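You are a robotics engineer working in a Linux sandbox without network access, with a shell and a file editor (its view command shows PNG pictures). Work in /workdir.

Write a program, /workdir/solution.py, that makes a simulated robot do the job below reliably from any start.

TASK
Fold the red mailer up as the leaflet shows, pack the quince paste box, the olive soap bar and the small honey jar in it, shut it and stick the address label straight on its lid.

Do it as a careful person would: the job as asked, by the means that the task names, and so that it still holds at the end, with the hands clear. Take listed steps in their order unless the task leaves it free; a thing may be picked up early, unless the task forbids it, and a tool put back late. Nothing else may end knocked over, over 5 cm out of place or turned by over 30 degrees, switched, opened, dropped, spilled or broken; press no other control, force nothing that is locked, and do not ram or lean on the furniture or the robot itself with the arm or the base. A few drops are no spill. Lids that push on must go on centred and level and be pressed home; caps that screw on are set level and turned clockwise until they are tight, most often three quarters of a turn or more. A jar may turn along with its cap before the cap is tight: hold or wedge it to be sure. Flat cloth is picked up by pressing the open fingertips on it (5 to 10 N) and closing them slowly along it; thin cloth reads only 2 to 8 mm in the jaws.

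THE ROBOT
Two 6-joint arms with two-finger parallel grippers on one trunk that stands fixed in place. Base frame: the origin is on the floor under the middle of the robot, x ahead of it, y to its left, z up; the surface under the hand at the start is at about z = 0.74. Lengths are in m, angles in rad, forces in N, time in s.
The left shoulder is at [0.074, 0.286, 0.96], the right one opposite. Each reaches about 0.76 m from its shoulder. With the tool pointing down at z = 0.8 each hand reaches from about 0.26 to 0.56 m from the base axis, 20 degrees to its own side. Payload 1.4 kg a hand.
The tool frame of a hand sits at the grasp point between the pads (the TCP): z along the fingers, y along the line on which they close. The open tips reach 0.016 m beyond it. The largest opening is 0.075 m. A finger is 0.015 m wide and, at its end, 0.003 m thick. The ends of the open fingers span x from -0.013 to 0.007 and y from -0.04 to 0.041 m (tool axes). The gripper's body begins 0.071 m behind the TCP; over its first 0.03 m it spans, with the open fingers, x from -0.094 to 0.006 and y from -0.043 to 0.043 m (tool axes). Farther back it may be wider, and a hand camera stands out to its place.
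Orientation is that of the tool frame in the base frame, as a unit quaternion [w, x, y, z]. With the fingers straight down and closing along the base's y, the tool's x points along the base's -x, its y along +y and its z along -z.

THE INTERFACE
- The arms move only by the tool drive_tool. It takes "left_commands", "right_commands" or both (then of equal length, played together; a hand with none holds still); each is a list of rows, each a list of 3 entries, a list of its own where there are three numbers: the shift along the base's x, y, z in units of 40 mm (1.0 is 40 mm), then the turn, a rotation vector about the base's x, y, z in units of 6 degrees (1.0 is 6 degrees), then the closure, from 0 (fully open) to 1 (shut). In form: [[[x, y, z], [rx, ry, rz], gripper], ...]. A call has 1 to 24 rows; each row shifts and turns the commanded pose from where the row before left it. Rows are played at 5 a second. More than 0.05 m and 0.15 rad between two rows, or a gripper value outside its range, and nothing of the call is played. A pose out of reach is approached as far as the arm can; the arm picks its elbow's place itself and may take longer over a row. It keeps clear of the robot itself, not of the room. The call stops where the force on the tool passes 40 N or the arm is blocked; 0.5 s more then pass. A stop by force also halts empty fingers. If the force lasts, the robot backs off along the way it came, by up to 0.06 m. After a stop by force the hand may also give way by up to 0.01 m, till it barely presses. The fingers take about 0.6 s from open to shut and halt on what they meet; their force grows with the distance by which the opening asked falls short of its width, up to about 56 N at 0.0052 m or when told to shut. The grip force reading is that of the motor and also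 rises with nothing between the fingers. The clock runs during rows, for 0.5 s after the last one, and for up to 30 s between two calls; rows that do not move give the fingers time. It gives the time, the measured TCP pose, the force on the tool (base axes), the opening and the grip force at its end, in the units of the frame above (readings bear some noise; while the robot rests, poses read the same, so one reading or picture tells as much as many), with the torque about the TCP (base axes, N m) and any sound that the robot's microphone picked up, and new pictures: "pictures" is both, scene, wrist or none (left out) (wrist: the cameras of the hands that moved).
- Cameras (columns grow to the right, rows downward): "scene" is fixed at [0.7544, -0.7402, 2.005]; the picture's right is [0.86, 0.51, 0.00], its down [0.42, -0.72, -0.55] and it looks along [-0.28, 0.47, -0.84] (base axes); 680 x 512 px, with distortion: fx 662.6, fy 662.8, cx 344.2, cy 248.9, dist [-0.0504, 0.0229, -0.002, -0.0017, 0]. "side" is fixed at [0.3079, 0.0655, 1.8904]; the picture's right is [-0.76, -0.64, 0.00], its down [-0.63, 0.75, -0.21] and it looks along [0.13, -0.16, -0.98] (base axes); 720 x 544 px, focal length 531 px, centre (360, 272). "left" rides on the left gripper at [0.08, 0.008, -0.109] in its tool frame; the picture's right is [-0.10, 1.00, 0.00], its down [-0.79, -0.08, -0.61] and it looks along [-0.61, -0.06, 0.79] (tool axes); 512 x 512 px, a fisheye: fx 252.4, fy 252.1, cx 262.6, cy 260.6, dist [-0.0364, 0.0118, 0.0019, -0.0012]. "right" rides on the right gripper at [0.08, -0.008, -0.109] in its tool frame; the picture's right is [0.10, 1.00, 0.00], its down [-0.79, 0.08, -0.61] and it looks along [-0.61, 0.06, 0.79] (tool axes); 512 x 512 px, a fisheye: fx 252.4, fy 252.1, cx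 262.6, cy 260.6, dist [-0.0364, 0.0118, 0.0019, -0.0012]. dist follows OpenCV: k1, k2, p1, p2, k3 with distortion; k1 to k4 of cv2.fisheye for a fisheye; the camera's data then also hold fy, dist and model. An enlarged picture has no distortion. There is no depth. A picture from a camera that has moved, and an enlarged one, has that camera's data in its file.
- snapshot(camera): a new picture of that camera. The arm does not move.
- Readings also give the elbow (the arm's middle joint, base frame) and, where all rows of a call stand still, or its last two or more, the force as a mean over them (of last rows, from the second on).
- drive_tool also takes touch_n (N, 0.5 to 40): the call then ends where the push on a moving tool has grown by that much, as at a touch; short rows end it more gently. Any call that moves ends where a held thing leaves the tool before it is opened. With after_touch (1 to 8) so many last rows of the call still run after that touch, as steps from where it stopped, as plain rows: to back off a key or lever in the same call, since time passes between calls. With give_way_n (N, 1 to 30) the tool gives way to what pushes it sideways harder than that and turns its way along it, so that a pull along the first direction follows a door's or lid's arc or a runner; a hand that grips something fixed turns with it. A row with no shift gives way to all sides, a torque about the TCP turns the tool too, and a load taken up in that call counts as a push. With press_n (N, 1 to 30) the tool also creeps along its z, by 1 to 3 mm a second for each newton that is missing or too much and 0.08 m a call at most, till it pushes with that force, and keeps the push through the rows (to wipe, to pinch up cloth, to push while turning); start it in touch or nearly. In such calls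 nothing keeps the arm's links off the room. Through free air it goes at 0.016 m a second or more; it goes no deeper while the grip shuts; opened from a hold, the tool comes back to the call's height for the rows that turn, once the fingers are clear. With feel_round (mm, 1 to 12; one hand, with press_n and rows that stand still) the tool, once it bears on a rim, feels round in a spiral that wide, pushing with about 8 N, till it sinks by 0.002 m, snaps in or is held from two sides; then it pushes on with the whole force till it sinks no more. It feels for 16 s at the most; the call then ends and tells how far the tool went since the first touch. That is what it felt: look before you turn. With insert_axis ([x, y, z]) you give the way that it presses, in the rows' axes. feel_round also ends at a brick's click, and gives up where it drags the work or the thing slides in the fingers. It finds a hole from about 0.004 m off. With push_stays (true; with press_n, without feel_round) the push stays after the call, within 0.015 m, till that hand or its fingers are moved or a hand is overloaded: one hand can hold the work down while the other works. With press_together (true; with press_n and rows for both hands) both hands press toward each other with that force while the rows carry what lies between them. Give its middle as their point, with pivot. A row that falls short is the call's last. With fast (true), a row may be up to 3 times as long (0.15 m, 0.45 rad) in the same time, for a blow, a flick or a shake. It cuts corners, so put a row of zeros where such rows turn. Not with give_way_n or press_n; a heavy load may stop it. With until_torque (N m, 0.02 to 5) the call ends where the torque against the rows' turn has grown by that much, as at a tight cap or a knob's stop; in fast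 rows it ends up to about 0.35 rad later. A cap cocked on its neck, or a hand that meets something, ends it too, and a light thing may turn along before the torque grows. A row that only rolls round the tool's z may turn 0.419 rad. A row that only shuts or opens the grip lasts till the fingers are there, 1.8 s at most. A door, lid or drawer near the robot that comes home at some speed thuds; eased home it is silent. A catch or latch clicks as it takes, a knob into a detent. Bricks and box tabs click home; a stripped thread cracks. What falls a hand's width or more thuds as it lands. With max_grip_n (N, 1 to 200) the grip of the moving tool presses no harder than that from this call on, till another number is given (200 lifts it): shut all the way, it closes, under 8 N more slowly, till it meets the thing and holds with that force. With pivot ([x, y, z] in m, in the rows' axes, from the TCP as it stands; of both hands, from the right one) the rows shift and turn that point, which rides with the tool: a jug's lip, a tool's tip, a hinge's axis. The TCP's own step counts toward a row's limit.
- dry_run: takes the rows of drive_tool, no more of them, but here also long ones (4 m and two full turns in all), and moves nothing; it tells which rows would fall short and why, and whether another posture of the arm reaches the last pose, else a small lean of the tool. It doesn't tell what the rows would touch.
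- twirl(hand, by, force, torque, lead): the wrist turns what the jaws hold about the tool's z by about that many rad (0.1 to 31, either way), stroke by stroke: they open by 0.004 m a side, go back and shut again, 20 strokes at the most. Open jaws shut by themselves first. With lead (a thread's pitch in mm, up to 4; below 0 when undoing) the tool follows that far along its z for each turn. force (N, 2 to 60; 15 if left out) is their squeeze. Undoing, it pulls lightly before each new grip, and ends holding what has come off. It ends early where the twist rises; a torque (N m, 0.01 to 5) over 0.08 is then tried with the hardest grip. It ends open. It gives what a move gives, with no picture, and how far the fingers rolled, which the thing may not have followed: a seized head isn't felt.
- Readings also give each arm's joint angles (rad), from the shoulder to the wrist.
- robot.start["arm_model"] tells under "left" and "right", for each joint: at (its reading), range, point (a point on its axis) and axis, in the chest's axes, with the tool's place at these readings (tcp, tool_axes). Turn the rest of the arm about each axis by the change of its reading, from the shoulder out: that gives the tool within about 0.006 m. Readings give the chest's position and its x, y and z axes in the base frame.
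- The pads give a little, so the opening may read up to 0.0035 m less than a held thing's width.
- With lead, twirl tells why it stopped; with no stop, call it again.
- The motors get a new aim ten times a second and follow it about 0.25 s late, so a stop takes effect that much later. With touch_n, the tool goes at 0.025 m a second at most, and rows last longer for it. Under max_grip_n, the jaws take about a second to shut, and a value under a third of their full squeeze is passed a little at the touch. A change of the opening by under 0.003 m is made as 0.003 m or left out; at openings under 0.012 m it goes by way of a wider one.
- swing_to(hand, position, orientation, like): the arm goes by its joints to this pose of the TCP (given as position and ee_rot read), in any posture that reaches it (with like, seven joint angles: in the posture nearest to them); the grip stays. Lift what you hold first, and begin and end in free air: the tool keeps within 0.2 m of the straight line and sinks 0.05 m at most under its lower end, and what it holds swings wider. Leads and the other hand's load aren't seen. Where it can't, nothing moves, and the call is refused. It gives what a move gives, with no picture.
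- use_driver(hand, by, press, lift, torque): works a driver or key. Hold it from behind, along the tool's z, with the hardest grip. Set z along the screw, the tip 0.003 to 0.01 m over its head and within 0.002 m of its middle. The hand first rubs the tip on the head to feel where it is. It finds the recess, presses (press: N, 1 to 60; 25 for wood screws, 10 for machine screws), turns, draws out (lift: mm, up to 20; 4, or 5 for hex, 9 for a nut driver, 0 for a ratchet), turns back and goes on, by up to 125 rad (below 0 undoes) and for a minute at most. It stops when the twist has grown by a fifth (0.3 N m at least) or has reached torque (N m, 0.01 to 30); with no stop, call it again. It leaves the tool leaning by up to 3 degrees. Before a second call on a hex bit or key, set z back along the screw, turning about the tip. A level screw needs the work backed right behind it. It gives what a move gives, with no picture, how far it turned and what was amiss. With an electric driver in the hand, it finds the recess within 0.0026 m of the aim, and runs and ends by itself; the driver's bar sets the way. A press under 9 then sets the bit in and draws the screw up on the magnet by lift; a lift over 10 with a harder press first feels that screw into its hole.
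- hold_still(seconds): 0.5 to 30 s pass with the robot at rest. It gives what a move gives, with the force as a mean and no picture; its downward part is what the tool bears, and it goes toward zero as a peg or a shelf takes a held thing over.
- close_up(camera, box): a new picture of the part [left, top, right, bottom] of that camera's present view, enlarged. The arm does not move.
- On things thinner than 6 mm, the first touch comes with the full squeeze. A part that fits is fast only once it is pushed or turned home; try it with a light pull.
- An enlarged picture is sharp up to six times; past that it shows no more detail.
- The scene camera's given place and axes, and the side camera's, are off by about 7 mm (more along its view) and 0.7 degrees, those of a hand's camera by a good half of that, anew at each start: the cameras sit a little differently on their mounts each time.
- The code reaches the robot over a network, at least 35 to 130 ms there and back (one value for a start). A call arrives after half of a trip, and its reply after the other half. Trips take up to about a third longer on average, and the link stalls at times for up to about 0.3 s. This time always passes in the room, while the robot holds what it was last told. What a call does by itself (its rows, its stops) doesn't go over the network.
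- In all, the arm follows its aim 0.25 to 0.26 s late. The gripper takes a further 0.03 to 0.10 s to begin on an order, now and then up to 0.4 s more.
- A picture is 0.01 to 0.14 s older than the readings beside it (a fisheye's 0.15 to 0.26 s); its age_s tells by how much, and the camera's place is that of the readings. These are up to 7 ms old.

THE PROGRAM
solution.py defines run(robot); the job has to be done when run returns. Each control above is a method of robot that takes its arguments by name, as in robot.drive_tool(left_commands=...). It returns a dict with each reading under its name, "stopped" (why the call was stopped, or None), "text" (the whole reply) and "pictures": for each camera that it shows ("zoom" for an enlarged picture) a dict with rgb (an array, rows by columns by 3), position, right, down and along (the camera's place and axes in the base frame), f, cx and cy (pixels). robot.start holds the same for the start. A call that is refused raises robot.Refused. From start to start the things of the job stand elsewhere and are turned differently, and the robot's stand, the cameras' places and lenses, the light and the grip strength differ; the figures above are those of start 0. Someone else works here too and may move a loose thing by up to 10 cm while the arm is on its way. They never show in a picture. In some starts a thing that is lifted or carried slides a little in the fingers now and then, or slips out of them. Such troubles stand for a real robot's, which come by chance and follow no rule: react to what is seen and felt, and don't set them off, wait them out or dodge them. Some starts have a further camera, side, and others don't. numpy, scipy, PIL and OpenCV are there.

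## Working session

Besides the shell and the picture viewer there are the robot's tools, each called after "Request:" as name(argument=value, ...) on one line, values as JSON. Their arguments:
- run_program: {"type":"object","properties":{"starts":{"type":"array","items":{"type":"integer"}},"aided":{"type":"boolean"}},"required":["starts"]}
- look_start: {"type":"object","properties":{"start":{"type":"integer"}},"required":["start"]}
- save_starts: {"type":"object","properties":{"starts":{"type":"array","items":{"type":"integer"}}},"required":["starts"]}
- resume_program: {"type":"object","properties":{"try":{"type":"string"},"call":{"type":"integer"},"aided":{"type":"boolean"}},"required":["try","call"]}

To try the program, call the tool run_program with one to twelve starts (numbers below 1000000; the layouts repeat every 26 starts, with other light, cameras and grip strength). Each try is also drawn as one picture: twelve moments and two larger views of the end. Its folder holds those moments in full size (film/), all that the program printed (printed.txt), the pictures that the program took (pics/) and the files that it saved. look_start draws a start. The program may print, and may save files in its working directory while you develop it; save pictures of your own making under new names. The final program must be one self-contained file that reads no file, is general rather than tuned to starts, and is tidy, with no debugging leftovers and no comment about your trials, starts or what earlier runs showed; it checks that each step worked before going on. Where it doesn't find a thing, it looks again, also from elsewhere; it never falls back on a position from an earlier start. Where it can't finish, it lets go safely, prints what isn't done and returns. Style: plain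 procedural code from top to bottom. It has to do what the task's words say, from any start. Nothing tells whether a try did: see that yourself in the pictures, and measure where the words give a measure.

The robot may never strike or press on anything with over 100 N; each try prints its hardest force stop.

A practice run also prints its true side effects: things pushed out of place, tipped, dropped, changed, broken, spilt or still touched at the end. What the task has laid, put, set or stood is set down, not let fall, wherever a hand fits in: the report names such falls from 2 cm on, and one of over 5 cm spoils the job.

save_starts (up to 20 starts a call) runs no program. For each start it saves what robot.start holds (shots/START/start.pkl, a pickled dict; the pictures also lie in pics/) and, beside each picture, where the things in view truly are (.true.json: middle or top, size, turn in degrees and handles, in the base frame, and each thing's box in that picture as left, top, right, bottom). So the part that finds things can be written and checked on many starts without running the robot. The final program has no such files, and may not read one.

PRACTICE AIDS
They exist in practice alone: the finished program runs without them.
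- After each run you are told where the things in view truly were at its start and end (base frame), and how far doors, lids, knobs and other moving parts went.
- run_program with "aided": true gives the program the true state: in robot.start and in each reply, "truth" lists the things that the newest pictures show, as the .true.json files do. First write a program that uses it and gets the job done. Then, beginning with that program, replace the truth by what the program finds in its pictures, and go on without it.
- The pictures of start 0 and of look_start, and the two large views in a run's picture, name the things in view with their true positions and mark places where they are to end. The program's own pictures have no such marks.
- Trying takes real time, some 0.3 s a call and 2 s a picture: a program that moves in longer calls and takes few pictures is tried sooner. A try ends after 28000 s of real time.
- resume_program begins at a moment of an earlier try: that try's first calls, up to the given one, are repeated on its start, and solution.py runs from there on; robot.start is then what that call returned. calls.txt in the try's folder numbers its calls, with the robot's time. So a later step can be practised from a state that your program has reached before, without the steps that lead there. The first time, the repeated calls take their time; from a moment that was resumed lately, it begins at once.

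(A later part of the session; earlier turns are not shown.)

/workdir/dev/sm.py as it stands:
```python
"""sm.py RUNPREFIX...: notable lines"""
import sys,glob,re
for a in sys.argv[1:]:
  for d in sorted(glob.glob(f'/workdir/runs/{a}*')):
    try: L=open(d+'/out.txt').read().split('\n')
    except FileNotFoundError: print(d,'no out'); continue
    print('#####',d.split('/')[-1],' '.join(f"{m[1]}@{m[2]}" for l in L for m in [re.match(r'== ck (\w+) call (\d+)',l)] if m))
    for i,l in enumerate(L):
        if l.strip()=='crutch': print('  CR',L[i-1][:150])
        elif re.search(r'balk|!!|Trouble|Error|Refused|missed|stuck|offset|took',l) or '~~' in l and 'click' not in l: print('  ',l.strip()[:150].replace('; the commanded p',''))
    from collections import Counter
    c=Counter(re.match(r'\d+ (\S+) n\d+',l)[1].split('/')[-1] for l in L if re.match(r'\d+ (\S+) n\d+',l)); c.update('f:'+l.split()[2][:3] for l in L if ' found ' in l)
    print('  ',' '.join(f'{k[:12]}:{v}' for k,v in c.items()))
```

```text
truly, parts that move: red mailer left inner wall turns from 90 (shut) to 0 (open) degrees: 0 at the start, 0 to 108 on the way, 85.2 at the end; red mailer left wall top turns from 90 (shut) to 0 (open) degrees: 0 at the start, -0.2 to 99.3 on the way, 94.2 at the end; red mailer left outer wall turns from 90 (shut) to 0 (open) degrees: 0 at the start, -0.6 to 90.4 on the way, 89.6 at the end; red mailer left front ear turns from 90 (shut) to 0 (open) degrees: -0 at the start, -78.6 to 165.3 on the way, 89.6 at the end; red mailer left back ear turns from 90 (shut) to 0 (open) degrees: 0 at the start, -78.4 to 149 on the way, 89.6 at the end; red mailer left lid wing turns from 90 (shut) to 0 (open) degrees: 0 at the start, -0.6 to 129.8 on the way, 89 at the end; red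 mailer front wall turns from 90 (shut) to 0 (open) degrees: 0 at the start, 0 to 161.2 on the way, 89.4 at the end; red mailer back wall turns from 90 (shut) to 0 (open) degrees: -0 at the start, -0.1 to 161.1 on the way, 90.8 at the end
done label

start 9: the program ran to its end; ended at 1530 s after 808 calls; force stops 0; side effects: none; picture: runs/091_start9/film.png
truly, at the start (base frame, m): red mailer middle [0.554, -0.001, 0.741], turned 65.0 degrees; quince paste box middle [0.501, 0.35, 0.749], turned 169.0 degrees; red mailer inside top [0.55, 0.0, 0.743], turned 65.0 degrees; olive soap bar middle [0.68, 0.29, 0.749], turned 136.0 degrees; small honey jar middle [0.423, -0.263, 0.759], turned 22.0 degrees; address label middle [0.667, -0.373, 0.815], turned -55.0 degrees; red mailer left lid wing middle [0.339, -0.021, 0.741], turned to 0.0 degrees (shut 90.0, open 0.0); red mailer left back ear middle [0.418, -0.072, 0.741], turned to 0.0 degrees (shut 90.0, open 0.0); red mailer left inner wall middle [0.468, -0.181, 0.741], turned to 0.0 degrees (shut 90.0, open 0.0); red mailer left wall top middle [0.483, -0.15, 0.741], turned to 0.0 degrees (shut 90.0, open 0.0); red mailer left outer wall middle [0.498, -0.119, 0.741], turned to 0.0 degrees (shut 90.0, open 0.0); red mailer lid middle [0.387, 0.078, 0.741], turned to -0.0 degrees (shut 90.0, open 0.0); red mailer back wall middle [0.469, 0.039, 0.741], turned to -0.0 degrees (shut 90.0, open 0.0); red mailer tuck flap middle [0.308, 0.116, 0.741], turned to -0.0 degrees (shut 90.0, open 0.0); red mailer left front ear middle [0.584, -0.151, 0.741], turned to -0.0 degrees (shut 90.0, open 0.0); red mailer right lid wing middle [0.434, 0.178, 0.741], turned to 0.0 degrees (shut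 90.0, open 0.0)
truly, at the end (base frame, m): red mailer middle [0.443, 0.018, 0.741], turned -53.0 degrees; quince paste box middle [0.418, 0.056, 0.752], turned -143.0 degrees; red mailer inside top [0.446, 0.021, 0.743], turned -53.0 degrees; olive soap bar middle [0.441, -0.012, 0.752], turned 127.0 degrees; small honey jar middle [0.497, 0.006, 0.762], turned 54.0 degrees; address label middle [0.448, 0.016, 0.804], turned -52.0 degrees; red mailer left wall top middle [0.386, 0.094, 0.804], turned to 93.2 degrees (shut 90.0, open 0.0); red mailer left back ear middle [0.413, 0.115, 0.771], turned to 89.6 degrees (shut 90.0, open 0.0); red mailer left outer wall middle [0.384, 0.097, 0.773], turned to 89.6 degrees (shut 90.0, open 0.0); red mailer left lid wing middle [0.391, 0.089, 0.779], turned to 89.0 degrees (shut 90.0, open 0.0); red mailer left inner wall middle [0.388, 0.091, 0.773], turned to 86.1 degrees (shut 90.0, open 0.0); red mailer left front ear middle [0.358, 0.074, 0.772], turned to 89.7 degrees (shut 90.0, open 0.0); red mailer right front ear middle [0.473, -0.078, 0.772], turned to 89.6 degrees (shut 90.0, open 0.0); red mailer right wall top middle [0.5, -0.058, 0.804], turned to 94.2 degrees (shut 90.0, open 0.0); red mailer lid middle [0.443, 0.019, 0.802], turned to 91.4 degrees (shut 90.0, open 0.0); red mailer front wall middle [0.394, -0.019, 0.773], turned to 89.4 degrees (shut 90.0, open 0.0)
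truly, parts that move: red mailer left lid wing turns from 90 (shut) to 0 (open) degrees: 0 at the start, -2 to 129.3 on the way, 89 at the end; red mailer left back ear turns from 90 (shut) to 0 (open) degrees: 0 at the start, -78 to 147.9 on the way, 89.6 at the end; red mailer left inner wall turns from 90 (shut) to 0 (open) degrees: 0 at the start, -3.5 to 107.6 on the way, 86.1 at the end; red mailer left wall top turns from 90 (shut) to 0 (open) degrees: 0 at the start, -4.7 to 98.9 on the way, 93.2 at the end; red mailer left outer wall turns from 90 (shut) to 0 (open) degrees: 0 at the start, -0.6 to 90.4 on the way, 89.6 at the end; red mailer lid turns from 90 (shut) to 0 (open) degrees: -0 at the start, -20.8 to 91.4 on the way, 91.4 at the end; red mailer back wall turns from 90 (shut) to 0 (open) degrees: -0 at the start, -0.2 to 161 on the way, 90.8 at the end; red mailer tuck flap turns from 90 (shut) to 0 (open) degrees: -0 at the start, -0 to 120.5 on the way, 88.2 at the end
done label

start 11: the program ran to its end; ended at 1800 s after 971 calls; force stops 0; side effects: none; picture: runs/091_start11/film.png
truly, at the start (base frame, m): red mailer middle [0.368, -0.014, 0.741], turned 132.0 degrees; quince paste box middle [0.593, 0.25, 0.749], turned -162.0 degrees; red mailer inside top [0.365, -0.017, 0.743], turned 132.0 degrees; olive soap bar middle [0.313, 0.327, 0.749], turned 32.0 degrees; small honey jar middle [0.545, -0.261, 0.759], turned -147.0 degrees; address label middle [0.344, -0.366, 0.815], turned -111.0 degrees; red mailer left back ear middle [0.382, -0.167, 0.741], turned to 0.0 degrees (shut 90.0, open 0.0); red mailer left lid wing middle [0.304, -0.22, 0.741], turned to 0.0 degrees (shut 90.0, open 0.0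); red mailer back wall middle [0.299, -0.077, 0.741], turned to -0.0 degrees (shut 90.0, open 0.0); red mailer lid middle [0.231, -0.138, 0.741], turned to -0.0 degrees (shut 90.0, open 0.0); red mailer left outer wall middle [0.455, -0.111, 0.741], turned to 0.0 degrees (shut 90.0, open 0.0); red mailer left wall top middle [0.478, -0.137, 0.741], turned to 0.0 degrees (shut 90.0, open 0.0); label feeder middle [0.382, -0.381, 0.777], turned -111.0 degrees; red mailer left inner wall middle [0.501, -0.162, 0.741], turned to 0.0 degrees (shut 90.0, open 0.0); red mailer right front ear middle [0.354, 0.138, 0.741], turned to -0.0 degrees (shut 90.0, open 0.0); red mailer right outer wall middle [0.281, 0.082, 0.741], turned to 0.0 degrees (shut 90.0, open 0.0)
truly, at the end (base frame, m): red mailer middle [0.432, 0.017, 0.741], turned -90.0 degrees; quince paste box middle [0.433, 0.061, 0.752], turned -180.0 degrees; olive soap bar middle [0.414, -0.008, 0.752], turned -90.0 degrees; small honey jar middle [0.465, -0.025, 0.762], turned -123.0 degrees; address label middle [0.437, 0.012, 0.805], turned -89.0 degrees; label feeder middle [0.382, -0.381, 0.777], turned -111.0 degrees; red mailer left wall top middle [0.433, 0.112, 0.804], turned to 94.1 degrees (shut 90.0, open 0.0); red mailer left front ear middle [0.399, 0.112, 0.772], turned to 89.6 degrees (shut 90.0, open 0.0); red mailer left outer wall middle [0.433, 0.115, 0.773], turned to 89.6 degrees (shut 90.0, open 0.0); red mailer left lid wing middle [0.434, 0.104, 0.779], turned to 89.0 degrees (shut 90.0, open 0.0); red mailer left inner wall middle [0.433, 0.108, 0.773], turned to 85.2 degrees (shut 90.0, open 0.0); red mailer right wall top middle [0.432, -0.079, 0.805], turned to 89.9 degrees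 (shut 90.0, open 0.0); red mailer left back ear middle [0.467, 0.112, 0.771], turned to 89.6 degrees (shut 90.0, open 0.0); red mailer right front ear middle [0.398, -0.078, 0.772], turned to 89.5 degrees (shut 90.0, open 0.0); red mailer right outer wall middle [0.432, -0.082, 0.773], turned to 89.6 degrees (shut 90.0, open 0.0); red mailer right inner wall middle [0.432, -0.075, 0.774], turned to 89.5 degrees (shut 90.0, open 0.0)
truly, parts that move: red mailer left back ear turns from 90 (shut) to 0 (open) degrees: 0 at the start, -78.9 to 151.8 on the way, 89.6 at the end; red mailer left lid wing turns from 90 (shut) to 0 (open) degrees: 0 at the start, -1.6 to 128.7 on the way, 89 at the end; red mailer back wall turns from 90 (shut) to 0 (open) degrees: -0 at the start, -0.1 to 161.3 on the way, 90.7 at the end; red mailer lid turns from 90 (shut) to 0 (open) degrees: -0 at the start, -20.9 to 91.5 on the way, 91.5 at the end; red mailer left outer wall turns from 90 (shut) to 0 (open) degrees: 0 at the start, 0 to 90.4 on the way, 89.6 at the end; red mailer left wall top turns from 90 (shut) to 0 (open) degrees: 0 at the start, -0.6 to 99.2 on the way, 94.1 at the end; red mailer left inner wall turns from 90 (shut) to 0 (open) degrees: 0 at the start, 0 to 110.6 on the way, 85.2 at the end; red mailer right front ear turns from 90 (shut) to 0 (open) degrees: -0 at the start, -72.9 to 157.7 on the way, 89.5 at the end
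done label

start 12: the program ran to its end; ended at 1540 s after 810 calls; force stops 0; side effects: none; picture: runs/091_start12/film.png
truly, at the start (base frame, m): red mailer middle [0.482, -0.04, 0.741], turned 130.0 degrees; quince paste box middle [0.461, 0.26, 0.749], turned 135.0 degrees; red mailer inside top [0.479, -0.042, 0.743], turned 130.0 degrees; olive soap bar middle [0.297, 0.283, 0.749], turned 57.0 degrees; small honey jar middle [0.417, -0.441, 0.759], turned -49.0 degrees; address label middle [0.523, -0.316, 0.815], turned -128.0 degrees; red mailer lid middle [0.341, -0.159, 0.741], turned to -0.0 degrees (shut 90.0, open 0.0); red mailer tuck flap middle [0.274, -0.216, 0.741], turned to -0.0 degrees (shut 90.0, open 0.0); red mailer right lid wing middle [0.269, -0.075, 0.741], turned to 0.0 degrees (shut 90.0, open 0.0); red mailer right inner wall middle [0.353, 0.112, 0.741], turned to 0.0 degrees (shut 90.0, open 0.0); red mailer back wall middle [0.411, -0.1, 0.741], turned to -0.0 degrees (shut 90.0, open 0.0); red mailer right wall top middle [0.375, 0.086, 0.741], turned to 0.0 degrees (shut 90.0, open 0.0); red mailer right back ear middle [0.333, -0.006, 0.741], turned to 0.0 degrees (shut 90.0, open 0.0); red mailer right outer wall middle [0.398, 0.059, 0.741], turned to 0.0 degrees (shut 90.0, open 0.0); red mailer left lid wing middle [0.412, -0.244, 0.741], turned to 0.0 degrees (shut 90.0, open 0.0); red mailer left back ear middle [0.491, -0.192, 0.741], turned to 0.0 degrees (shut 90.0, open 0.0)
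truly, at the end (base frame, m): red mailer middle [0.439, 0.017, 0.741], turned -89.0 degrees; quince paste box middle [0.438, 0.062, 0.752], turned -178.0 degrees; red mailer inside top [0.443, 0.017, 0.743], turned -89.0 degrees; olive soap bar middle [0.423, -0.005, 0.752], turned -88.0 degrees; address label middle [0.447, 0.014, 0.804], turned -89.0 degrees; red mailer left wall top middle [0.437, 0.112, 0.804], turned to 94.5 degrees (shut 90.0, open 0.0); red mailer left front ear middle [0.402, 0.111, 0.772], turned to 89.6 degrees (shut 90.0, open 0.0); red mailer left outer wall middle [0.437, 0.115, 0.773], turned to 89.6 degrees (shut 90.0, open 0.0); red mailer left lid wing middle [0.438, 0.104, 0.779], turned to 89.0 degrees (shut 90.0, open 0.0); red mailer left inner wall middle [0.437, 0.108, 0.773], turned to 84.8 degrees (shut 90.0, open 0.0); label feeder middle [0.555, -0.341, 0.777], turned -128.0 degrees; red mailer right wall top middle [0.442, -0.078, 0.804], turned to 93.6 degrees (shut 90.0, open 0.0); red mailer left back ear middle [0.47, 0.113, 0.771], turned to 89.6 degrees (shut 90.0, open 0.0); red mailer right front ear middle [0.407, -0.079, 0.772], turned to 89.5 degrees (shut 90.0, open 0.0); red mailer right outer wall middle [0.442, -0.082, 0.773], turned to 89.6 degrees (shut 90.0, open 0.0); red mailer right inner wall middle [0.442, -0.074, 0.773], turned to 85.7 degrees (shut 90.0, open 0.0)
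truly, parts that move: red mailer lid turns from 90 (shut) to 0 (open) degrees: -0 at the start, -20.1 to 91.5 on the way, 91.5 at the end; red mailer tuck flap turns from 90 (shut) to 0 (open) degrees: -0 at the start, -0 to 110.8 on the way, 88.1 at the end; red mailer right lid wing turns from 90 (shut) to 0 (open) degrees: 0 at the start, 0 to 130.9 on the way, 89 at the end; red mailer right inner wall turns from 90 (shut) to 0 (open) degrees: 0 at the start, -0.1 to 106.3 on the way, 85.7 at the end; red mailer back wall turns from 90 (shut) to 0 (open) degrees: -0 at the start, -0.2 to 160.7 on the way, 90.7 at the end; red mailer right wall top turns from 90 (shut) to 0 (open) degrees: 0 at the start, 0 to 99.6 on the way, 93.6 at the end; red mailer right back ear turns from 90 (shut) to 0 (open) degrees: 0 at the start, -77.2 to 154.4 on the way, 89.6 at the end; red mailer right outer wall turns from 90 (shut) to 0 (open) degrees: 0 at the start, -0.1 to 90.4 on the way, 89.6 at the end
done label

start 13: the program ran to its end; ended at 1634 s after 852 calls; force stops 1, the hardest at 40 N; side effects: none; picture: runs/091_start13/film.png
truly, at the start (base frame, m): red mailer middle [0.396, 0.207, 0.741], turned -169.0 degrees; quince paste box middle [0.275, 0.379, 0.749], turned 42.0 degrees; red mailer inside top [0.397, 0.203, 0.743], turned -169.0 degrees; olive soap bar middle [0.437, 0.433, 0.749], turned -71.0 degrees; small honey jar middle [0.336, -0.226, 0.759], turned 153.0 degrees; address label middle [0.469, -0.307, 0.815], turned -66.0 degrees; red mailer right lid wing middle [0.323, 0.004, 0.741], turned to 0.0 degrees (shut 90.0, open 0.0); red mailer right front ear middle [0.259, 0.274, 0.741], turned to -0.0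 degrees (shut 90.0, open 0.0); red mailer right outer wall middle [0.269, 0.182, 0.741], turned to 0.0 degrees (shut 90.0, open 0.0); red mailer front wall middle [0.379, 0.298, 0.741], turned to 0.0 degrees (shut 90.0, open 0.0); red mailer right back ear middle [0.293, 0.094, 0.741], turned to 0.0 degrees (shut 90.0, open 0.0); red mailer right wall top middle [0.234, 0.176, 0.741], turned to 0.0 degrees (shut 90.0, open 0.0); red mailer right inner wall middle [0.201, 0.169, 0.741], turned to 0.0 degrees (shut 90.0, open 0.0); red mailer back wall middle [0.414, 0.116, 0.741], turned to -0.0 degrees (shut 90.0, open 0.0); red mailer lid middle [0.431, 0.026, 0.741], turned to -0.0 degrees (shut 90.0, open 0.0); red mailer tuck flap middle [0.448, -0.06, 0.741], turned to -0.0 degrees (shut 90.0, open 0.0)
truly, at the end (base frame, m): red mailer middle [0.431, 0.013, 0.741], turned -51.0 degrees; quince paste box middle [0.396, 0.061, 0.752], turned 44.0 degrees; red mailer inside top [0.434, 0.016, 0.743], turned -51.0 degrees; small honey jar middle [0.484, 0.008, 0.762], turned 57.0 degrees; address label middle [0.432, 0.011, 0.804], turned -51.0 degrees; label feeder middle [0.506, -0.29, 0.777], turned -66.0 degrees; red mailer left wall top middle [0.372, 0.088, 0.804], turned to 94.2 degrees (shut 90.0, open 0.0); red mailer left back ear middle [0.398, 0.108, 0.771], turned to 89.6 degrees (shut 90.0, open 0.0); red mailer left outer wall middle [0.37, 0.09, 0.773], turned to 89.6 degrees (shut 90.0, open 0.0); red mailer left lid wing middle [0.377, 0.082, 0.779], turned to 89.0 degrees (shut 90.0, open 0.0); red mailer left inner wall middle [0.374, 0.085, 0.773], turned to 85.1 degrees (shut 90.0, open 0.0); red mailer left front ear middle [0.345, 0.066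, 0.772], turned to 89.5 degrees (shut 90.0, open 0.0); red mailer right front ear middle [0.463, -0.083, 0.772], turned to 89.5 degrees (shut 90.0, open 0.0); red mailer right wall top middle [0.49, -0.061, 0.804], turned to 94.0 degrees (shut 90.0, open 0.0); red mailer front wall middle [0.383, -0.025, 0.773], turned to 89.4 degrees (shut 90.0, open 0.0); red mailer tuck flap middle [0.385, -0.023, 0.772], turned to 88.1 degrees (shut 90.0, open 0.0)
truly, parts that move: red mailer right lid wing turns from 90 (shut) to 0 (open) degrees: 0 at the start, 0 to 131.8 on the way, 89 at the end; red mailer right front ear turns from 90 (shut) to 0 (open) degrees: -0 at the start, -66.9 to 159.3 on the way, 89.5 at the end; red mailer right outer wall turns from 90 (shut) to 0 (open) degrees: 0 at the start, -0.1 to 90.4 on the way, 89.6 at the end; red mailer front wall turns from 90 (shut) to 0 (open) degrees: 0 at the start, 0 to 159.9 on the way, 89.4 at the end; red mailer right back ear turns from 90 (shut) to 0 (open) degrees: 0 at the start, -77.9 to 153 on the way, 89.6 at the end; red mailer right wall top turns from 90 (shut) to 0 (open) degrees: 0 at the start, -0.5 to 99.4 on the way, 94 at the end; red mailer right inner wall turns from 90 (shut) to 0 (open) degrees: 0 at the start, -0.1 to 108.6 on the way, 85.3 at the end; red mailer back wall turns from 90 (shut) to 0 (open) degrees: -0 at the start, -0.1 to 161 on the way, 90.7 at the end
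done label

start 16: the program ran to its end; ended at 1490 s after 798 calls; force stops 0; side effects: none; picture: runs/091_start16/film.png
truly, at the start (base frame, m): red mailer middle [0.391, -0.014, 0.741], turned 126.0 degrees; quince paste box middle [0.28, 0.32, 0.749], turned 17.0 degrees; red mailer inside top [0.388, -0.017, 0.743], turned 126.0 degrees; olive soap bar middle [0.461, 0.299, 0.749], turned 142.0 degrees; small honey jar middle [0.593, -0.346, 0.759], turned -55.0 degrees; address label middle [0.352, -0.498, 0.815], turned -105.0 degrees; red mailer right back ear middle [0.245, 0.032, 0.741], turned to 0.0 degrees (shut 90.0, open 0.0); red mailer right outer wall middle [0.315, 0.092, 0.741], turned to 0.0 degrees (shut 90.0, open 0.0); red mailer right wall top middle [0.295, 0.12, 0.741], turned to 0.0 degrees (shut 90.0, open 0.0); red mailer right inner wall middle [0.275, 0.148, 0.741], turned to 0.0 degrees (shut 90.0, open 0.0); label feeder middle [0.391, -0.508, 0.777], turned -105.0 degrees; red mailer right lid wing middle [0.176, -0.032, 0.741], turned to 0.0 degrees (shut 90.0, open 0.0); red mailer back wall middle [0.315, -0.068, 0.741], turned to -0.0 degrees (shut 90.0, open 0.0); red mailer right front ear middle [0.394, 0.139, 0.741], turned to -0.0 degrees (shut 90.0, open 0.0); red mailer lid middle [0.241, -0.121, 0.741], turned to -0.0 degrees (shut 90.0, open 0.0); red mailer front wall middle [0.466, 0.04, 0.741], turned to 0.0 degrees (shut 90.0, open 0.0)
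truly, at the end (base frame, m): red mailer middle [0.433, 0.012, 0.741], turned -56.0 degrees; quince paste box middle [0.409, 0.048, 0.752], turned 34.0 degrees; red mailer inside top [0.436, 0.014, 0.743], turned -56.0 degrees; olive soap bar middle [0.434, -0.021, 0.752], turned 125.0 degrees; small honey jar middle [0.482, 0.001, 0.762], turned -11.0 degrees; address label middle [0.435, 0.011, 0.804], turned -55.0 degrees; red mailer left wall top middle [0.379, 0.091, 0.804], turned to 94.1 degrees (shut 90.0, open 0.0); red mailer left back ear middle [0.407, 0.109, 0.771], turned to 89.6 degrees (shut 90.0, open 0.0); red mailer left outer wall middle [0.377, 0.093, 0.773], turned to 89.6 degrees (shut 90.0, open 0.0); label feeder middle [0.391, -0.508, 0.777], turned -105.0 degrees; red mailer left lid wing middle [0.384, 0.085, 0.779], turned to 89.0 degrees (shut 90.0, open 0.0); red mailer left inner wall middle [0.381, 0.087, 0.773], turned to 85.2 degrees (shut 90.0, open 0.0); red mailer left front ear middle [0.351, 0.071, 0.772], turned to 89.6 degrees (shut 90.0, open 0.0); red mailer right wall top middle [0.486, -0.067, 0.804], turned to 93.9 degrees (shut 90.0, open 0.0); red mailer right outer wall middle [0.488, -0.07, 0.773], turned to 89.6 degrees (shut 90.0, open 0.0); red mailer right lid wing middle [0.482, -0.06, 0.779], turned to 89.0 degrees (shut 90.0, open 0.0)
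truly, parts that move: red mailer right back ear turns from 90 (shut) to 0 (open) degrees: 0 at the start, -77.8 to 154.3 on the way, 89.6 at the end; red mailer right outer wall turns from 90 (shut) to 0 (open) degrees: 0 at the start, 0 to 90.4 on the way, 89.6 at the end; red mailer right wall top turns from 90 (shut) to 0 (open) degrees: 0 at the start, -1.3 to 99 on the way, 93.9 at the end; red mailer right inner wall turns from 90 (shut) to 0 (open) degrees: 0 at the start, 0 to 103.6 on the way, 85.4 at the end; red mailer right lid wing turns from 90 (shut) to 0 (open) degrees: 0 at the start, -0.1 to 131.1 on the way, 89 at the end; red mailer back wall turns from 90 (shut) to 0 (open) degrees: -0 at the start, -0.1 to 160.9 on the way, 90.7 at the end; red mailer right front ear turns from 90 (shut) to 0 (open) degrees: -0 at the start, -78.2 to 162.6 on the way, 89.5 at the end; red mailer lid turns from 90 (shut) to 0 (open) degrees: -0 at the start, -19.7 to 91.5 on the way, 91.5 at the end
done label

start 17: the program ran to its end; ended at 1644 s after 840 calls; force stops 0; side effects: none; picture: runs/091_start17/film.png
truly, at the start (base frame, m): red mailer middle [0.415, 0.037, 0.741], turned -175.0 degrees; quince paste box middle [0.274, 0.394, 0.749], turned 60.0 degrees; red mailer inside top [0.416, 0.033, 0.743], turned -175.0 degrees; olive soap bar middle [0.406, 0.245, 0.749], turned 100.0 degrees; small honey jar middle [0.236, -0.146, 0.759], turned 23.0 degrees; address label middle [0.552, -0.362, 0.815], turned -90.0 degrees; red mailer right back ear middle [0.302, -0.065, 0.741], turned to 0.0 degrees (shut 90.0, open 0.0); red mailer right wall top middle [0.251, 0.022, 0.741], turned to 0.0 degrees (shut 90.0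, open 0.0); red mailer right outer wall middle [0.286, 0.025, 0.741], turned to 0.0 degrees (shut 90.0, open 0.0); red mailer right inner wall middle [0.217, 0.019, 0.741], turned to 0.0 degrees (shut 90.0, open 0.0); red mailer right lid wing middle [0.322, -0.157, 0.741], turned to 0.0 degrees (shut 90.0, open 0.0); red mailer right front ear middle [0.285, 0.117, 0.741], turned to -0.0 degrees (shut 90.0, open 0.0); red mailer front wall middle [0.407, 0.13, 0.741], turned to 0.0 degrees (shut 90.0, open 0.0); red mailer back wall middle [0.424, -0.056, 0.741], turned to -0.0 degrees (shut 90.0, open 0.0); red mailer lid middle [0.432, -0.147, 0.741], turned to -0.0 degrees (shut 90.0, open 0.0); red mailer left front ear middle [0.529, 0.14, 0.741], turned to -0.0 degrees (shut 90.0, open 0.0)
truly, at the end (base frame, m): red mailer middle [0.431, 0.02, 0.741], turned -91.0 degrees; red mailer inside top [0.435, 0.02, 0.743], turned -91.0 degrees; olive soap bar middle [0.413, -0.007, 0.752], turned -89.0 degrees; small honey jar middle [0.467, -0.022, 0.762], turned -66.0 degrees; address label middle [0.434, 0.017, 0.804], turned -90.0 degrees; red mailer left wall top middle [0.432, 0.115, 0.804], turned to 94.3 degrees (shut 90.0, open 0.0); red mailer left front ear middle [0.397, 0.115, 0.772], turned to 89.6 degrees (shut 90.0, open 0.0); red mailer left outer wall middle [0.432, 0.118, 0.773], turned to 89.6 degrees (shut 90.0, open 0.0); red mailer left lid wing middle [0.432, 0.107, 0.779], turned to 89.0 degrees (shut 90.0, open 0.0); red mailer left inner wall middle [0.432, 0.111, 0.773], turned to 85.1 degrees (shut 90.0, open 0.0); red mailer right wall top middle [0.429, -0.075, 0.804], turned to 92.0 degrees (shut 90.0, open 0.0); red mailer left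 back ear middle [0.465, 0.115, 0.771], turned to 89.6 degrees (shut 90.0, open 0.0); red mailer right front ear middle [0.395, -0.075, 0.772], turned to 89.5 degrees (shut 90.0, open 0.0); red mailer right outer wall middle [0.429, -0.079, 0.773], turned to 89.6 degrees (shut 90.0, open 0.0); red mailer right inner wall middle [0.429, -0.072, 0.773], turned to 87.3 degrees (shut 90.0, open 0.0); red mailer right lid wing middle [0.43, -0.068, 0.779], turned to 89.0 degrees (shut 90.0, open 0.0)
truly, parts that move: red mailer right back ear turns from 90 (shut) to 0 (open) degrees: 0 at the start, -76.4 to 148.7 on the way, 89.6 at the end; red mailer right wall top turns from 90 (shut) to 0 (open) degrees: 0 at the start, -0.1 to 99.5 on the way, 92 at the end; red mailer right outer wall turns from 90 (shut) to 0 (open) degrees: 0 at the start, -0.1 to 90.4 on the way, 89.6 at the end; red mailer right inner wall turns from 90 (shut) to 0 (open) degrees: 0 at the start, 0 to 106.4 on the way, 87.3 at the end; red mailer right lid wing turns from 90 (shut) to 0 (open) degrees: 0 at the start, 0 to 130.3 on the way, 89 at the end; red mailer right front ear turns from 90 (shut) to 0 (open) degrees: -0 at the start, -78.9 to 161 on the way, 89.5 at the end; red mailer front wall turns from 90 (shut) to 0 (open) degrees: 0 at the start, 0 to 161.4 on the way, 89.4 at the end; red mailer back wall turns from 90 (shut) to 0 (open) degrees: -0 at the start, -0.2 to 160.5 on the way, 90.7 at the end
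done label

start 18: the program ran to its end; ended at 1482 s after 758 calls; force stops 0; side effects: none; picture: runs/091_start18/film.png
truly, at the start (base frame, m): red mailer middle [0.453, 0.078, 0.741], turned -123.0 degrees; quince paste box middle [0.529, 0.359, 0.749], turned 42.0 degrees; red mailer inside top [0.457, 0.076, 0.743], turned -123.0 degrees; olive soap bar middle [0.343, 0.304, 0.749], turned -103.0 degrees; small honey jar middle [0.343, -0.227, 0.759], turned -114.0 degrees; address label middle [0.64, -0.295, 0.815], turned -54.0 degrees; red mailer right inner wall middle [0.344, -0.089, 0.741], turned to 0.0 degrees (shut 90.0, open 0.0); red mailer right wall top middle [0.363, -0.06, 0.741], turned to 0.0 degrees (shut 90.0, open 0.0); red mailer right outer wall middle [0.382, -0.031, 0.741], turned to 0.0 degrees (shut 90.0, open 0.0); red mailer right front ear middle [0.309, 0.026, 0.741], turned to -0.0 degrees (shut 90.0, open 0.0); red mailer front wall middle [0.376, 0.129, 0.741], turned to 0.0 degrees (shut 90.0, open 0.0); red mailer right back ear middle [0.463, -0.075, 0.741], turned to 0.0 degrees (shut 90.0, open 0.0); red mailer left front ear middle [0.443, 0.231, 0.741], turned to -0.0 degrees (shut 90.0, open 0.0); red mailer right lid wing middle [0.548, -0.116, 0.741], turned to 0.0 degrees (shut 90.0, open 0.0); red mailer back wall middle [0.531, 0.027, 0.741], turned to -0.0 degrees (shut 90.0, open 0.0); red mailer left outer wall middle [0.524, 0.187, 0.741], turned to 0.0 degrees (shut 90.0, open 0.0)
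truly, at the end (base frame, m): red mailer middle [0.439, 0.016, 0.741], turned -51.0 degrees; quince paste box middle [0.412, 0.054, 0.752], turned 39.0 degrees; red mailer inside top [0.442, 0.019, 0.743], turned -51.0 degrees; small honey jar middle [0.49, 0.003, 0.762], turned -90.0 degrees; address label middle [0.441, 0.015, 0.804], turned -49.0 degrees; red mailer left wall top middle [0.378, 0.09, 0.804], turned to 94.2 degrees (shut 90.0, open 0.0); red mailer left back ear middle [0.404, 0.111, 0.771], turned to 89.6 degrees (shut 90.0, open 0.0); red mailer left outer wall middle [0.376, 0.092, 0.773], turned to 89.6 degrees (shut 90.0, open 0.0); red mailer left lid wing middle [0.384, 0.084, 0.779], turned to 89.0 degrees (shut 90.0, open 0.0); red mailer left inner wall middle [0.381, 0.087, 0.773], turned to 85.2 degrees (shut 90.0, open 0.0); red mailer left front ear middle [0.352, 0.068, 0.772], turned to 89.7 degrees (shut 90.0, open 0.0); red mailer right front ear middle [0.472, -0.079, 0.772], turned to 89.5 degrees (shut 90.0, open 0.0); red mailer right wall top middle [0.499, -0.057, 0.804], turned to 94.1 degrees (shut 90.0, open 0.0); red mailer front wall middle [0.391, -0.023, 0.773], turned to 89.4 degrees (shut 90.0, open 0.0); red mailer tuck flap middle [0.393, -0.021, 0.772], turned to 88.1 degrees (shut 90.0, open 0.0); red mailer lid middle [0.439, 0.017, 0.802], turned to 91.4 degrees (shut 90.0, open 0.0)
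truly, parts that move: red mailer right inner wall turns from 90 (shut) to 0 (open) degrees: 0 at the start, 0 to 106.4 on the way, 85.2 at the end; red mailer right wall top turns from 90 (shut) to 0 (open) degrees: 0 at the start, -0.6 to 99.3 on the way, 94.1 at the end; red mailer right outer wall turns from 90 (shut) to 0 (open) degrees: 0 at the start, 0 to 90.4 on the way, 89.6 at the end; red mailer right front ear turns from 90 (shut) to 0 (open) degrees: -0 at the start, -72.7 to 162.2 on the way, 89.5 at the end; red mailer front wall turns from 90 (shut) to 0 (open) degrees: 0 at the start, 0 to 160.5 on the way, 89.4 at the end; red mailer right back ear turns from 90 (shut) to 0 (open) degrees: 0 at the start, -76.3 to 157 on the way, 89.6 at the end; red mailer left front ear turns from 90 (shut) to 0 (open) degrees: -0 at the start, -76.7 to 167 on the way, 89.7 at the end; red mailer right lid wing turns from 90 (shut) to 0 (open) degrees: 0 at the start, -0.1 to 130.9 on the way, 89 at the end
done label

start 19: the program ran to its end; ended at 1399 s after 725 calls; force stops 0; side effects: none; picture: runs/091_start19/film.png
truly, at the start (base frame, m): red mailer middle [0.406, 0.058, 0.741], turned -99.0 degrees; quince paste box middle [0.624, 0.351, 0.749], turned 177.0 degrees; red mailer inside top [0.41, 0.057, 0.743], turned -99.0 degrees; olive soap bar middle [0.473, 0.417, 0.749], turned -176.0 degrees; small honey jar middle [0.384, -0.399, 0.759], turned -126.0 degrees; address label middle [0.669, -0.369, 0.815], turned -63.0 degrees; red mailer left front ear middle [0.335, 0.194, 0.741], turned to -0.0 degrees (shut 90.0, open 0.0); red mailer left outer wall middle [0.427, 0.186, 0.741], turned to 0.0 degrees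 (shut 90.0, open 0.0); red mailer left wall top middle [0.432, 0.221, 0.741], turned to 0.0 degrees (shut 90.0, open 0.0); red mailer left inner wall middle [0.438, 0.254, 0.741], turned to 0.0 degrees (shut 90.0, open 0.0); red mailer front wall middle [0.314, 0.073, 0.741], turned to 0.0 degrees (shut 90.0, open 0.0); red mailer left back ear middle [0.516, 0.164, 0.741], turned to 0.0 degrees (shut 90.0, open 0.0); red mailer right front ear middle [0.295, -0.048, 0.741], turned to -0.0 degrees (shut 90.0, open 0.0); red mailer back wall middle [0.498, 0.043, 0.741], turned to -0.0 degrees (shut 90.0, open 0.0); red mailer right wall top middle [0.379, -0.105, 0.741], turned to 0.0 degrees (shut 90.0, open 0.0); red mailer right inner wall middle [0.373, -0.139, 0.741], turned to 0.0 degrees (shut 90.0, open 0.0)
truly, at the end (base frame, m): red mailer middle [0.441, 0.018, 0.741], turned -52.0 degrees; quince paste box middle [0.415, 0.054, 0.752], turned -142.0 degrees; olive soap bar middle [0.441, -0.013, 0.752], turned 130.0 degrees; small honey jar middle [0.495, 0.005, 0.762], turned -70.0 degrees; address label middle [0.445, 0.019, 0.804], turned -50.0 degrees; red mailer left wall top middle [0.382, 0.093, 0.804], turned to 94.2 degrees (shut 90.0, open 0.0); red mailer left back ear middle [0.408, 0.113, 0.771], turned to 89.6 degrees (shut 90.0, open 0.0); red mailer left outer wall middle [0.38, 0.095, 0.773], turned to 89.6 degrees (shut 90.0, open 0.0); red mailer left lid wing middle [0.387, 0.087, 0.779], turned to 89.0 degrees (shut 90.0, open 0.0); red mailer left inner wall middle [0.384, 0.09, 0.773], turned to 85.1 degrees (shut 90.0, open 0.0); red mailer left front ear middle [0.355, 0.071, 0.772], turned to 89.7 degrees (shut 90.0, open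 0.0); red mailer right front ear middle [0.472, -0.078, 0.772], turned to 89.5 degrees (shut 90.0, open 0.0); red mailer right wall top middle [0.499, -0.057, 0.804], turned to 94.1 degrees (shut 90.0, open 0.0); red mailer front wall middle [0.392, -0.02, 0.773], turned to 89.4 degrees (shut 90.0, open 0.0); red mailer tuck flap middle [0.394, -0.018, 0.772], turned to 88.1 degrees (shut 90.0, open 0.0); red mailer lid middle [0.441, 0.018, 0.802], turned to 91.5 degrees (shut 90.0, open 0.0)
truly, parts that move: red mailer left front ear turns from 90 (shut) to 0 (open) degrees: -0 at the start, -77.5 to 165.7 on the way, 89.7 at the end; red mailer left outer wall turns from 90 (shut) to 0 (open) degrees: 0 at the start, -0.1 to 90.4 on the way, 89.6 at the end; red mailer left wall top turns from 90 (shut) to 0 (open) degrees: 0 at the start, -0.1 to 99.6 on the way, 94.2 at the end; red mailer left inner wall turns from 90 (shut) to 0 (open) degrees: 0 at the start, 0 to 108.8 on the way, 85.1 at the end; red mailer front wall turns from 90 (shut) to 0 (open) degrees: 0 at the start, 0 to 160.8 on the way, 89.4 at the end; red mailer left back ear turns from 90 (shut) to 0 (open) degrees: 0 at the start, -76.2 to 147.6 on the way, 89.6 at the end; red mailer right front ear turns from 90 (shut) to 0 (open) degrees: -0 at the start, -77.5 to 161.2 on the way, 89.5 at the end; red mailer back wall turns from 90 (shut) to 0 (open) degrees: -0 at the start, -0.1 to 160.4 on the way, 90.7 at the end
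done label
```

```bash
cd /workdir; python3 dev/sm.py 091 | grep -v 'left the tool\|offset\|took' | cut -c1-220 | head -120
```

```text
##### 091_start0 cal@42 clear@107 walls@251 ears@351 sides@520 packed@605 shut@692 label@775 z@775
   edge missed
   775 stuck [-0.2  0.8 -0.1] label [429.  16. 805.] y-89.0 t2 z[0.803, 0.806] n775 [425 16 -90] F=8
   clear_the_ta:1 move_blank:5 bend_front:1 bend_tuck:1 raise_back_w:1 raise_front_:1 carry:5 bend_inner_w:2 hold_base:6 fold_ears:2 fold_side:3 pack:3 hold_rim:3 crease_wing:2 crease_tuck:1 enter_wings:1 shut_lid:1 shov
##### 091_start11 cal@45 clear@127 walls@391 ears@495 sides@718 packed@805 shut@895 label@971 z@971
   edge missed
   edge missed
   971 stuck [5.2 2.8 0.8] label [437.  12. 805.] y-89.0 t2 z[0.803, 0.806] n971 [432 17 -90] B=9
   clear_the_ta:1 move_blank:12 bend_front:3 bend_tuck:1 raise_back_w:1 raise_front_:1 carry:6 bend_inner_w:2 hold_base:7 fold_ears:2 fold_side:4 pack:3 hold_rim:3 crease_wing:2 crease_tuck:1 enter_wings:1 shut_lid:1 sho
##### 091_start12 cal@44 clear@109 walls@329 ears@433 sides@557 packed@643 shut@733 label@810 z@810
   edge missed
   edge missed
   edge missed
   810 stuck [ 4.   4.8 -0.6] label [447.  14. 804.] y-89.0 t2 z[0.802, 0.806] n810 [439 17 -89] F=8
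   clear_the_ta:1 move_blank:9 bend_front:1 bend_tuck:2 raise_back_w:1 raise_front_:1 carry:4 bend_inner_w:2 hold_base:5 fold_ears:2 fold_side:2 pack:3 hold_rim:3 crease_wing:2 crease_tuck:1 enter_wings:1 shut_lid:1 shov
##### 091_start13 cal@42 clear@125 walls@368 ears@472 sides@598 packed@684 shut@774 label@852 z@852
   !! call 245 lift_edge:1330 row 4 (right hand): the force on the tool passed its limit at 40 [[-0.1, -0.7, -0.3], [-0.1, -0.3, 1.7]]
   balk 247 lift_edge:1330 the arm was held up
   edge missed
   edge missed
   edge missed
   852 stuck [-1.8 -1.5 -0.1] label [432.  11. 804.] y-51.0 t2 z[0.802, 0.806] n852 [431 13 -51] F=8
   clear_the_ta:1 move_blank:8 raise_walls:1 bend_front:2 bend_tuck:2 raise_back_w:1 raise_front_:1 carry:4 bend_inner_w:2 hold_base:5 fold_ears:2 fold_side:2 pack:3 hold_rim:3 crease_wing:2 crease_tuck:1 enter_wings:1 s
##### 091_start16 cal@47 clear@117 walls@326 ears@434 sides@546 packed@633 shut@720 label@798 z@798
   edge missed
   798 stuck [-0.8  0.   0.2] label [435.  11. 804.] y-55.0 t2 z[0.802, 0.806] n798 [433 12 -56] F=8
   clear_the_ta:1 move_blank:9 bend_front:1 bend_tuck:1 raise_back_w:1 raise_front_:1 carry:3 bend_inner_w:2 hold_base:5 fold_ears:2 fold_side:2 pack:3 hold_rim:3 crease_wing:2 crease_tuck:1 enter_wings:1 shut_lid:1 shov
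##### 091_start17 cal@44 clear@109 walls@322 ears@425 sides@548 packed@633 shut@724 label@840 z@840
   edge missed
   balk 755 lay_label:1993 the label is not in the fingers
   840 stuck [ 2.   1.  -0.1] label [434.  17. 804.] y-90.0 t2 z[0.802, 0.806] n840 [431 20 -91] F=8
   clear_the_ta:1 move_blank:9 bend_front:2 bend_tuck:1 raise_back_w:1 raise_front_:1 carry:4 bend_inner_w:2 hold_base:5 fold_ears:2 fold_side:2 pack:3 hold_rim:3 crease_wing:2 crease_tuck:1 enter_wings:1 shut_lid:1 shov
##### 091_start18 cal@42 clear@123 walls@264 ears@380 sides@493 packed@579 shut@671 label@758 z@758
   edge missed
   758 stuck [-2.   0.5  0.9] label [441.  15. 804.] y-49.0 t2 z[0.802, 0.806] n758 [439 16 -51] F=8
   clear_the_ta:1 move_blank:4 bend_front:1 bend_tuck:1 raise_back_w:1 raise_front_:1 carry:3 bend_inner_w:3 hold_base:5 fold_ears:2 fold_side:2 pack:3 hold_rim:3 crease_wing:2 crease_tuck:1 enter_wings:1 shut_lid:1 shov
##### 091_start19 cal@45 clear@72 walls@252 ears@355 sides@466 packed@552 shut@640 label@725 z@725
   edge missed
   edge missed
   725 stuck [-1.5  2.5  0.5] label [445.  19. 804.] y-50.0 t2 z[0.802, 0.806] n725 [441 18 -52] F=8
   clear_the_ta:1 move_blank:5 bend_front:2 bend_tuck:2 raise_back_w:1 raise_front_:1 carry:3 bend_inner_w:2 hold_base:5 fold_ears:2 fold_side:2 pack:3 hold_rim:3 crease_wing:2 crease_tuck:1 enter_wings:1 shut_lid:1 shov
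##### 091_start2 cal@43 clear@110 walls@316 ears@451 sides@587 packed@683 shut@779 label@867 z@867
   edge missed
   edge missed
   !! call 379 fold_ears:1544 row 8 (right hand): the force on the tool passed its limit at 40 [[-1.1, 1.0, 3.2], [4.2, 3.7, -0.4]]
   balk 381 fold_ears:1544 the arm was held up
   867 stuck [ 1.2  0.8 -0.1] label [438.  17. 804.] y-90.0 t2 z[0.802, 0.806] n867 [434 18 -90] F=8
   clear_the_ta:1 move_blank:8 bend_front:1 bend_tuck:2 raise_back_w:1 raise_front_:1 carry:4 bend_inner_w:2 hold_base:6 turn_in_ears:1 fold_ears:2 fold_side:2 pack:3 hold_rim:3 crease_wing:2 crease_tuck:1 enter_wings:1 
##### 091_start4 cal@42 clear@106 walls@224 ears@318 sides@430 packed@517 shut@608 label@690 z@690
   690 stuck [-2.  -6.   1.6] label [429.  13. 804.] y-53.0 t2 z[0.802, 0.806] n690 [431 16 -55] F=8
   clear_the_ta:1 move_blank:3 bend_front:1 bend_tuck:1 raise_back_w:1 raise_front_:1 carry:3 bend_inner_w:2 hold_base:5 fold_ears:2 fold_side:2 pack:3 hold_rim:3 crease_wing:2 crease_tuck:1 enter_wings:1 shut_lid:1 shov
##### 091_start9 cal@42 clear@107 walls@311 ears@410 sides@525 packed@633 shut@726 label@808 z@808
   edge missed
   808 stuck [ 1.5  0.  -0.1] label [448.  16. 804.] y-52.0 t2 z[0.802, 0.806] n808 [443 18 -53] F=8
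   clear_the_ta:1 move_blank:7 bend_front:2 bend_tuck:1 raise_back_w:1 raise_front_:1 carry:3 bend_inner_w:2 hold_base:5 fold_ears:2 fold_side:2 pack:3 hold_rim:3 crease_wing:2 crease_tuck:1 enter_wings:1 shut_lid:1 shov
```

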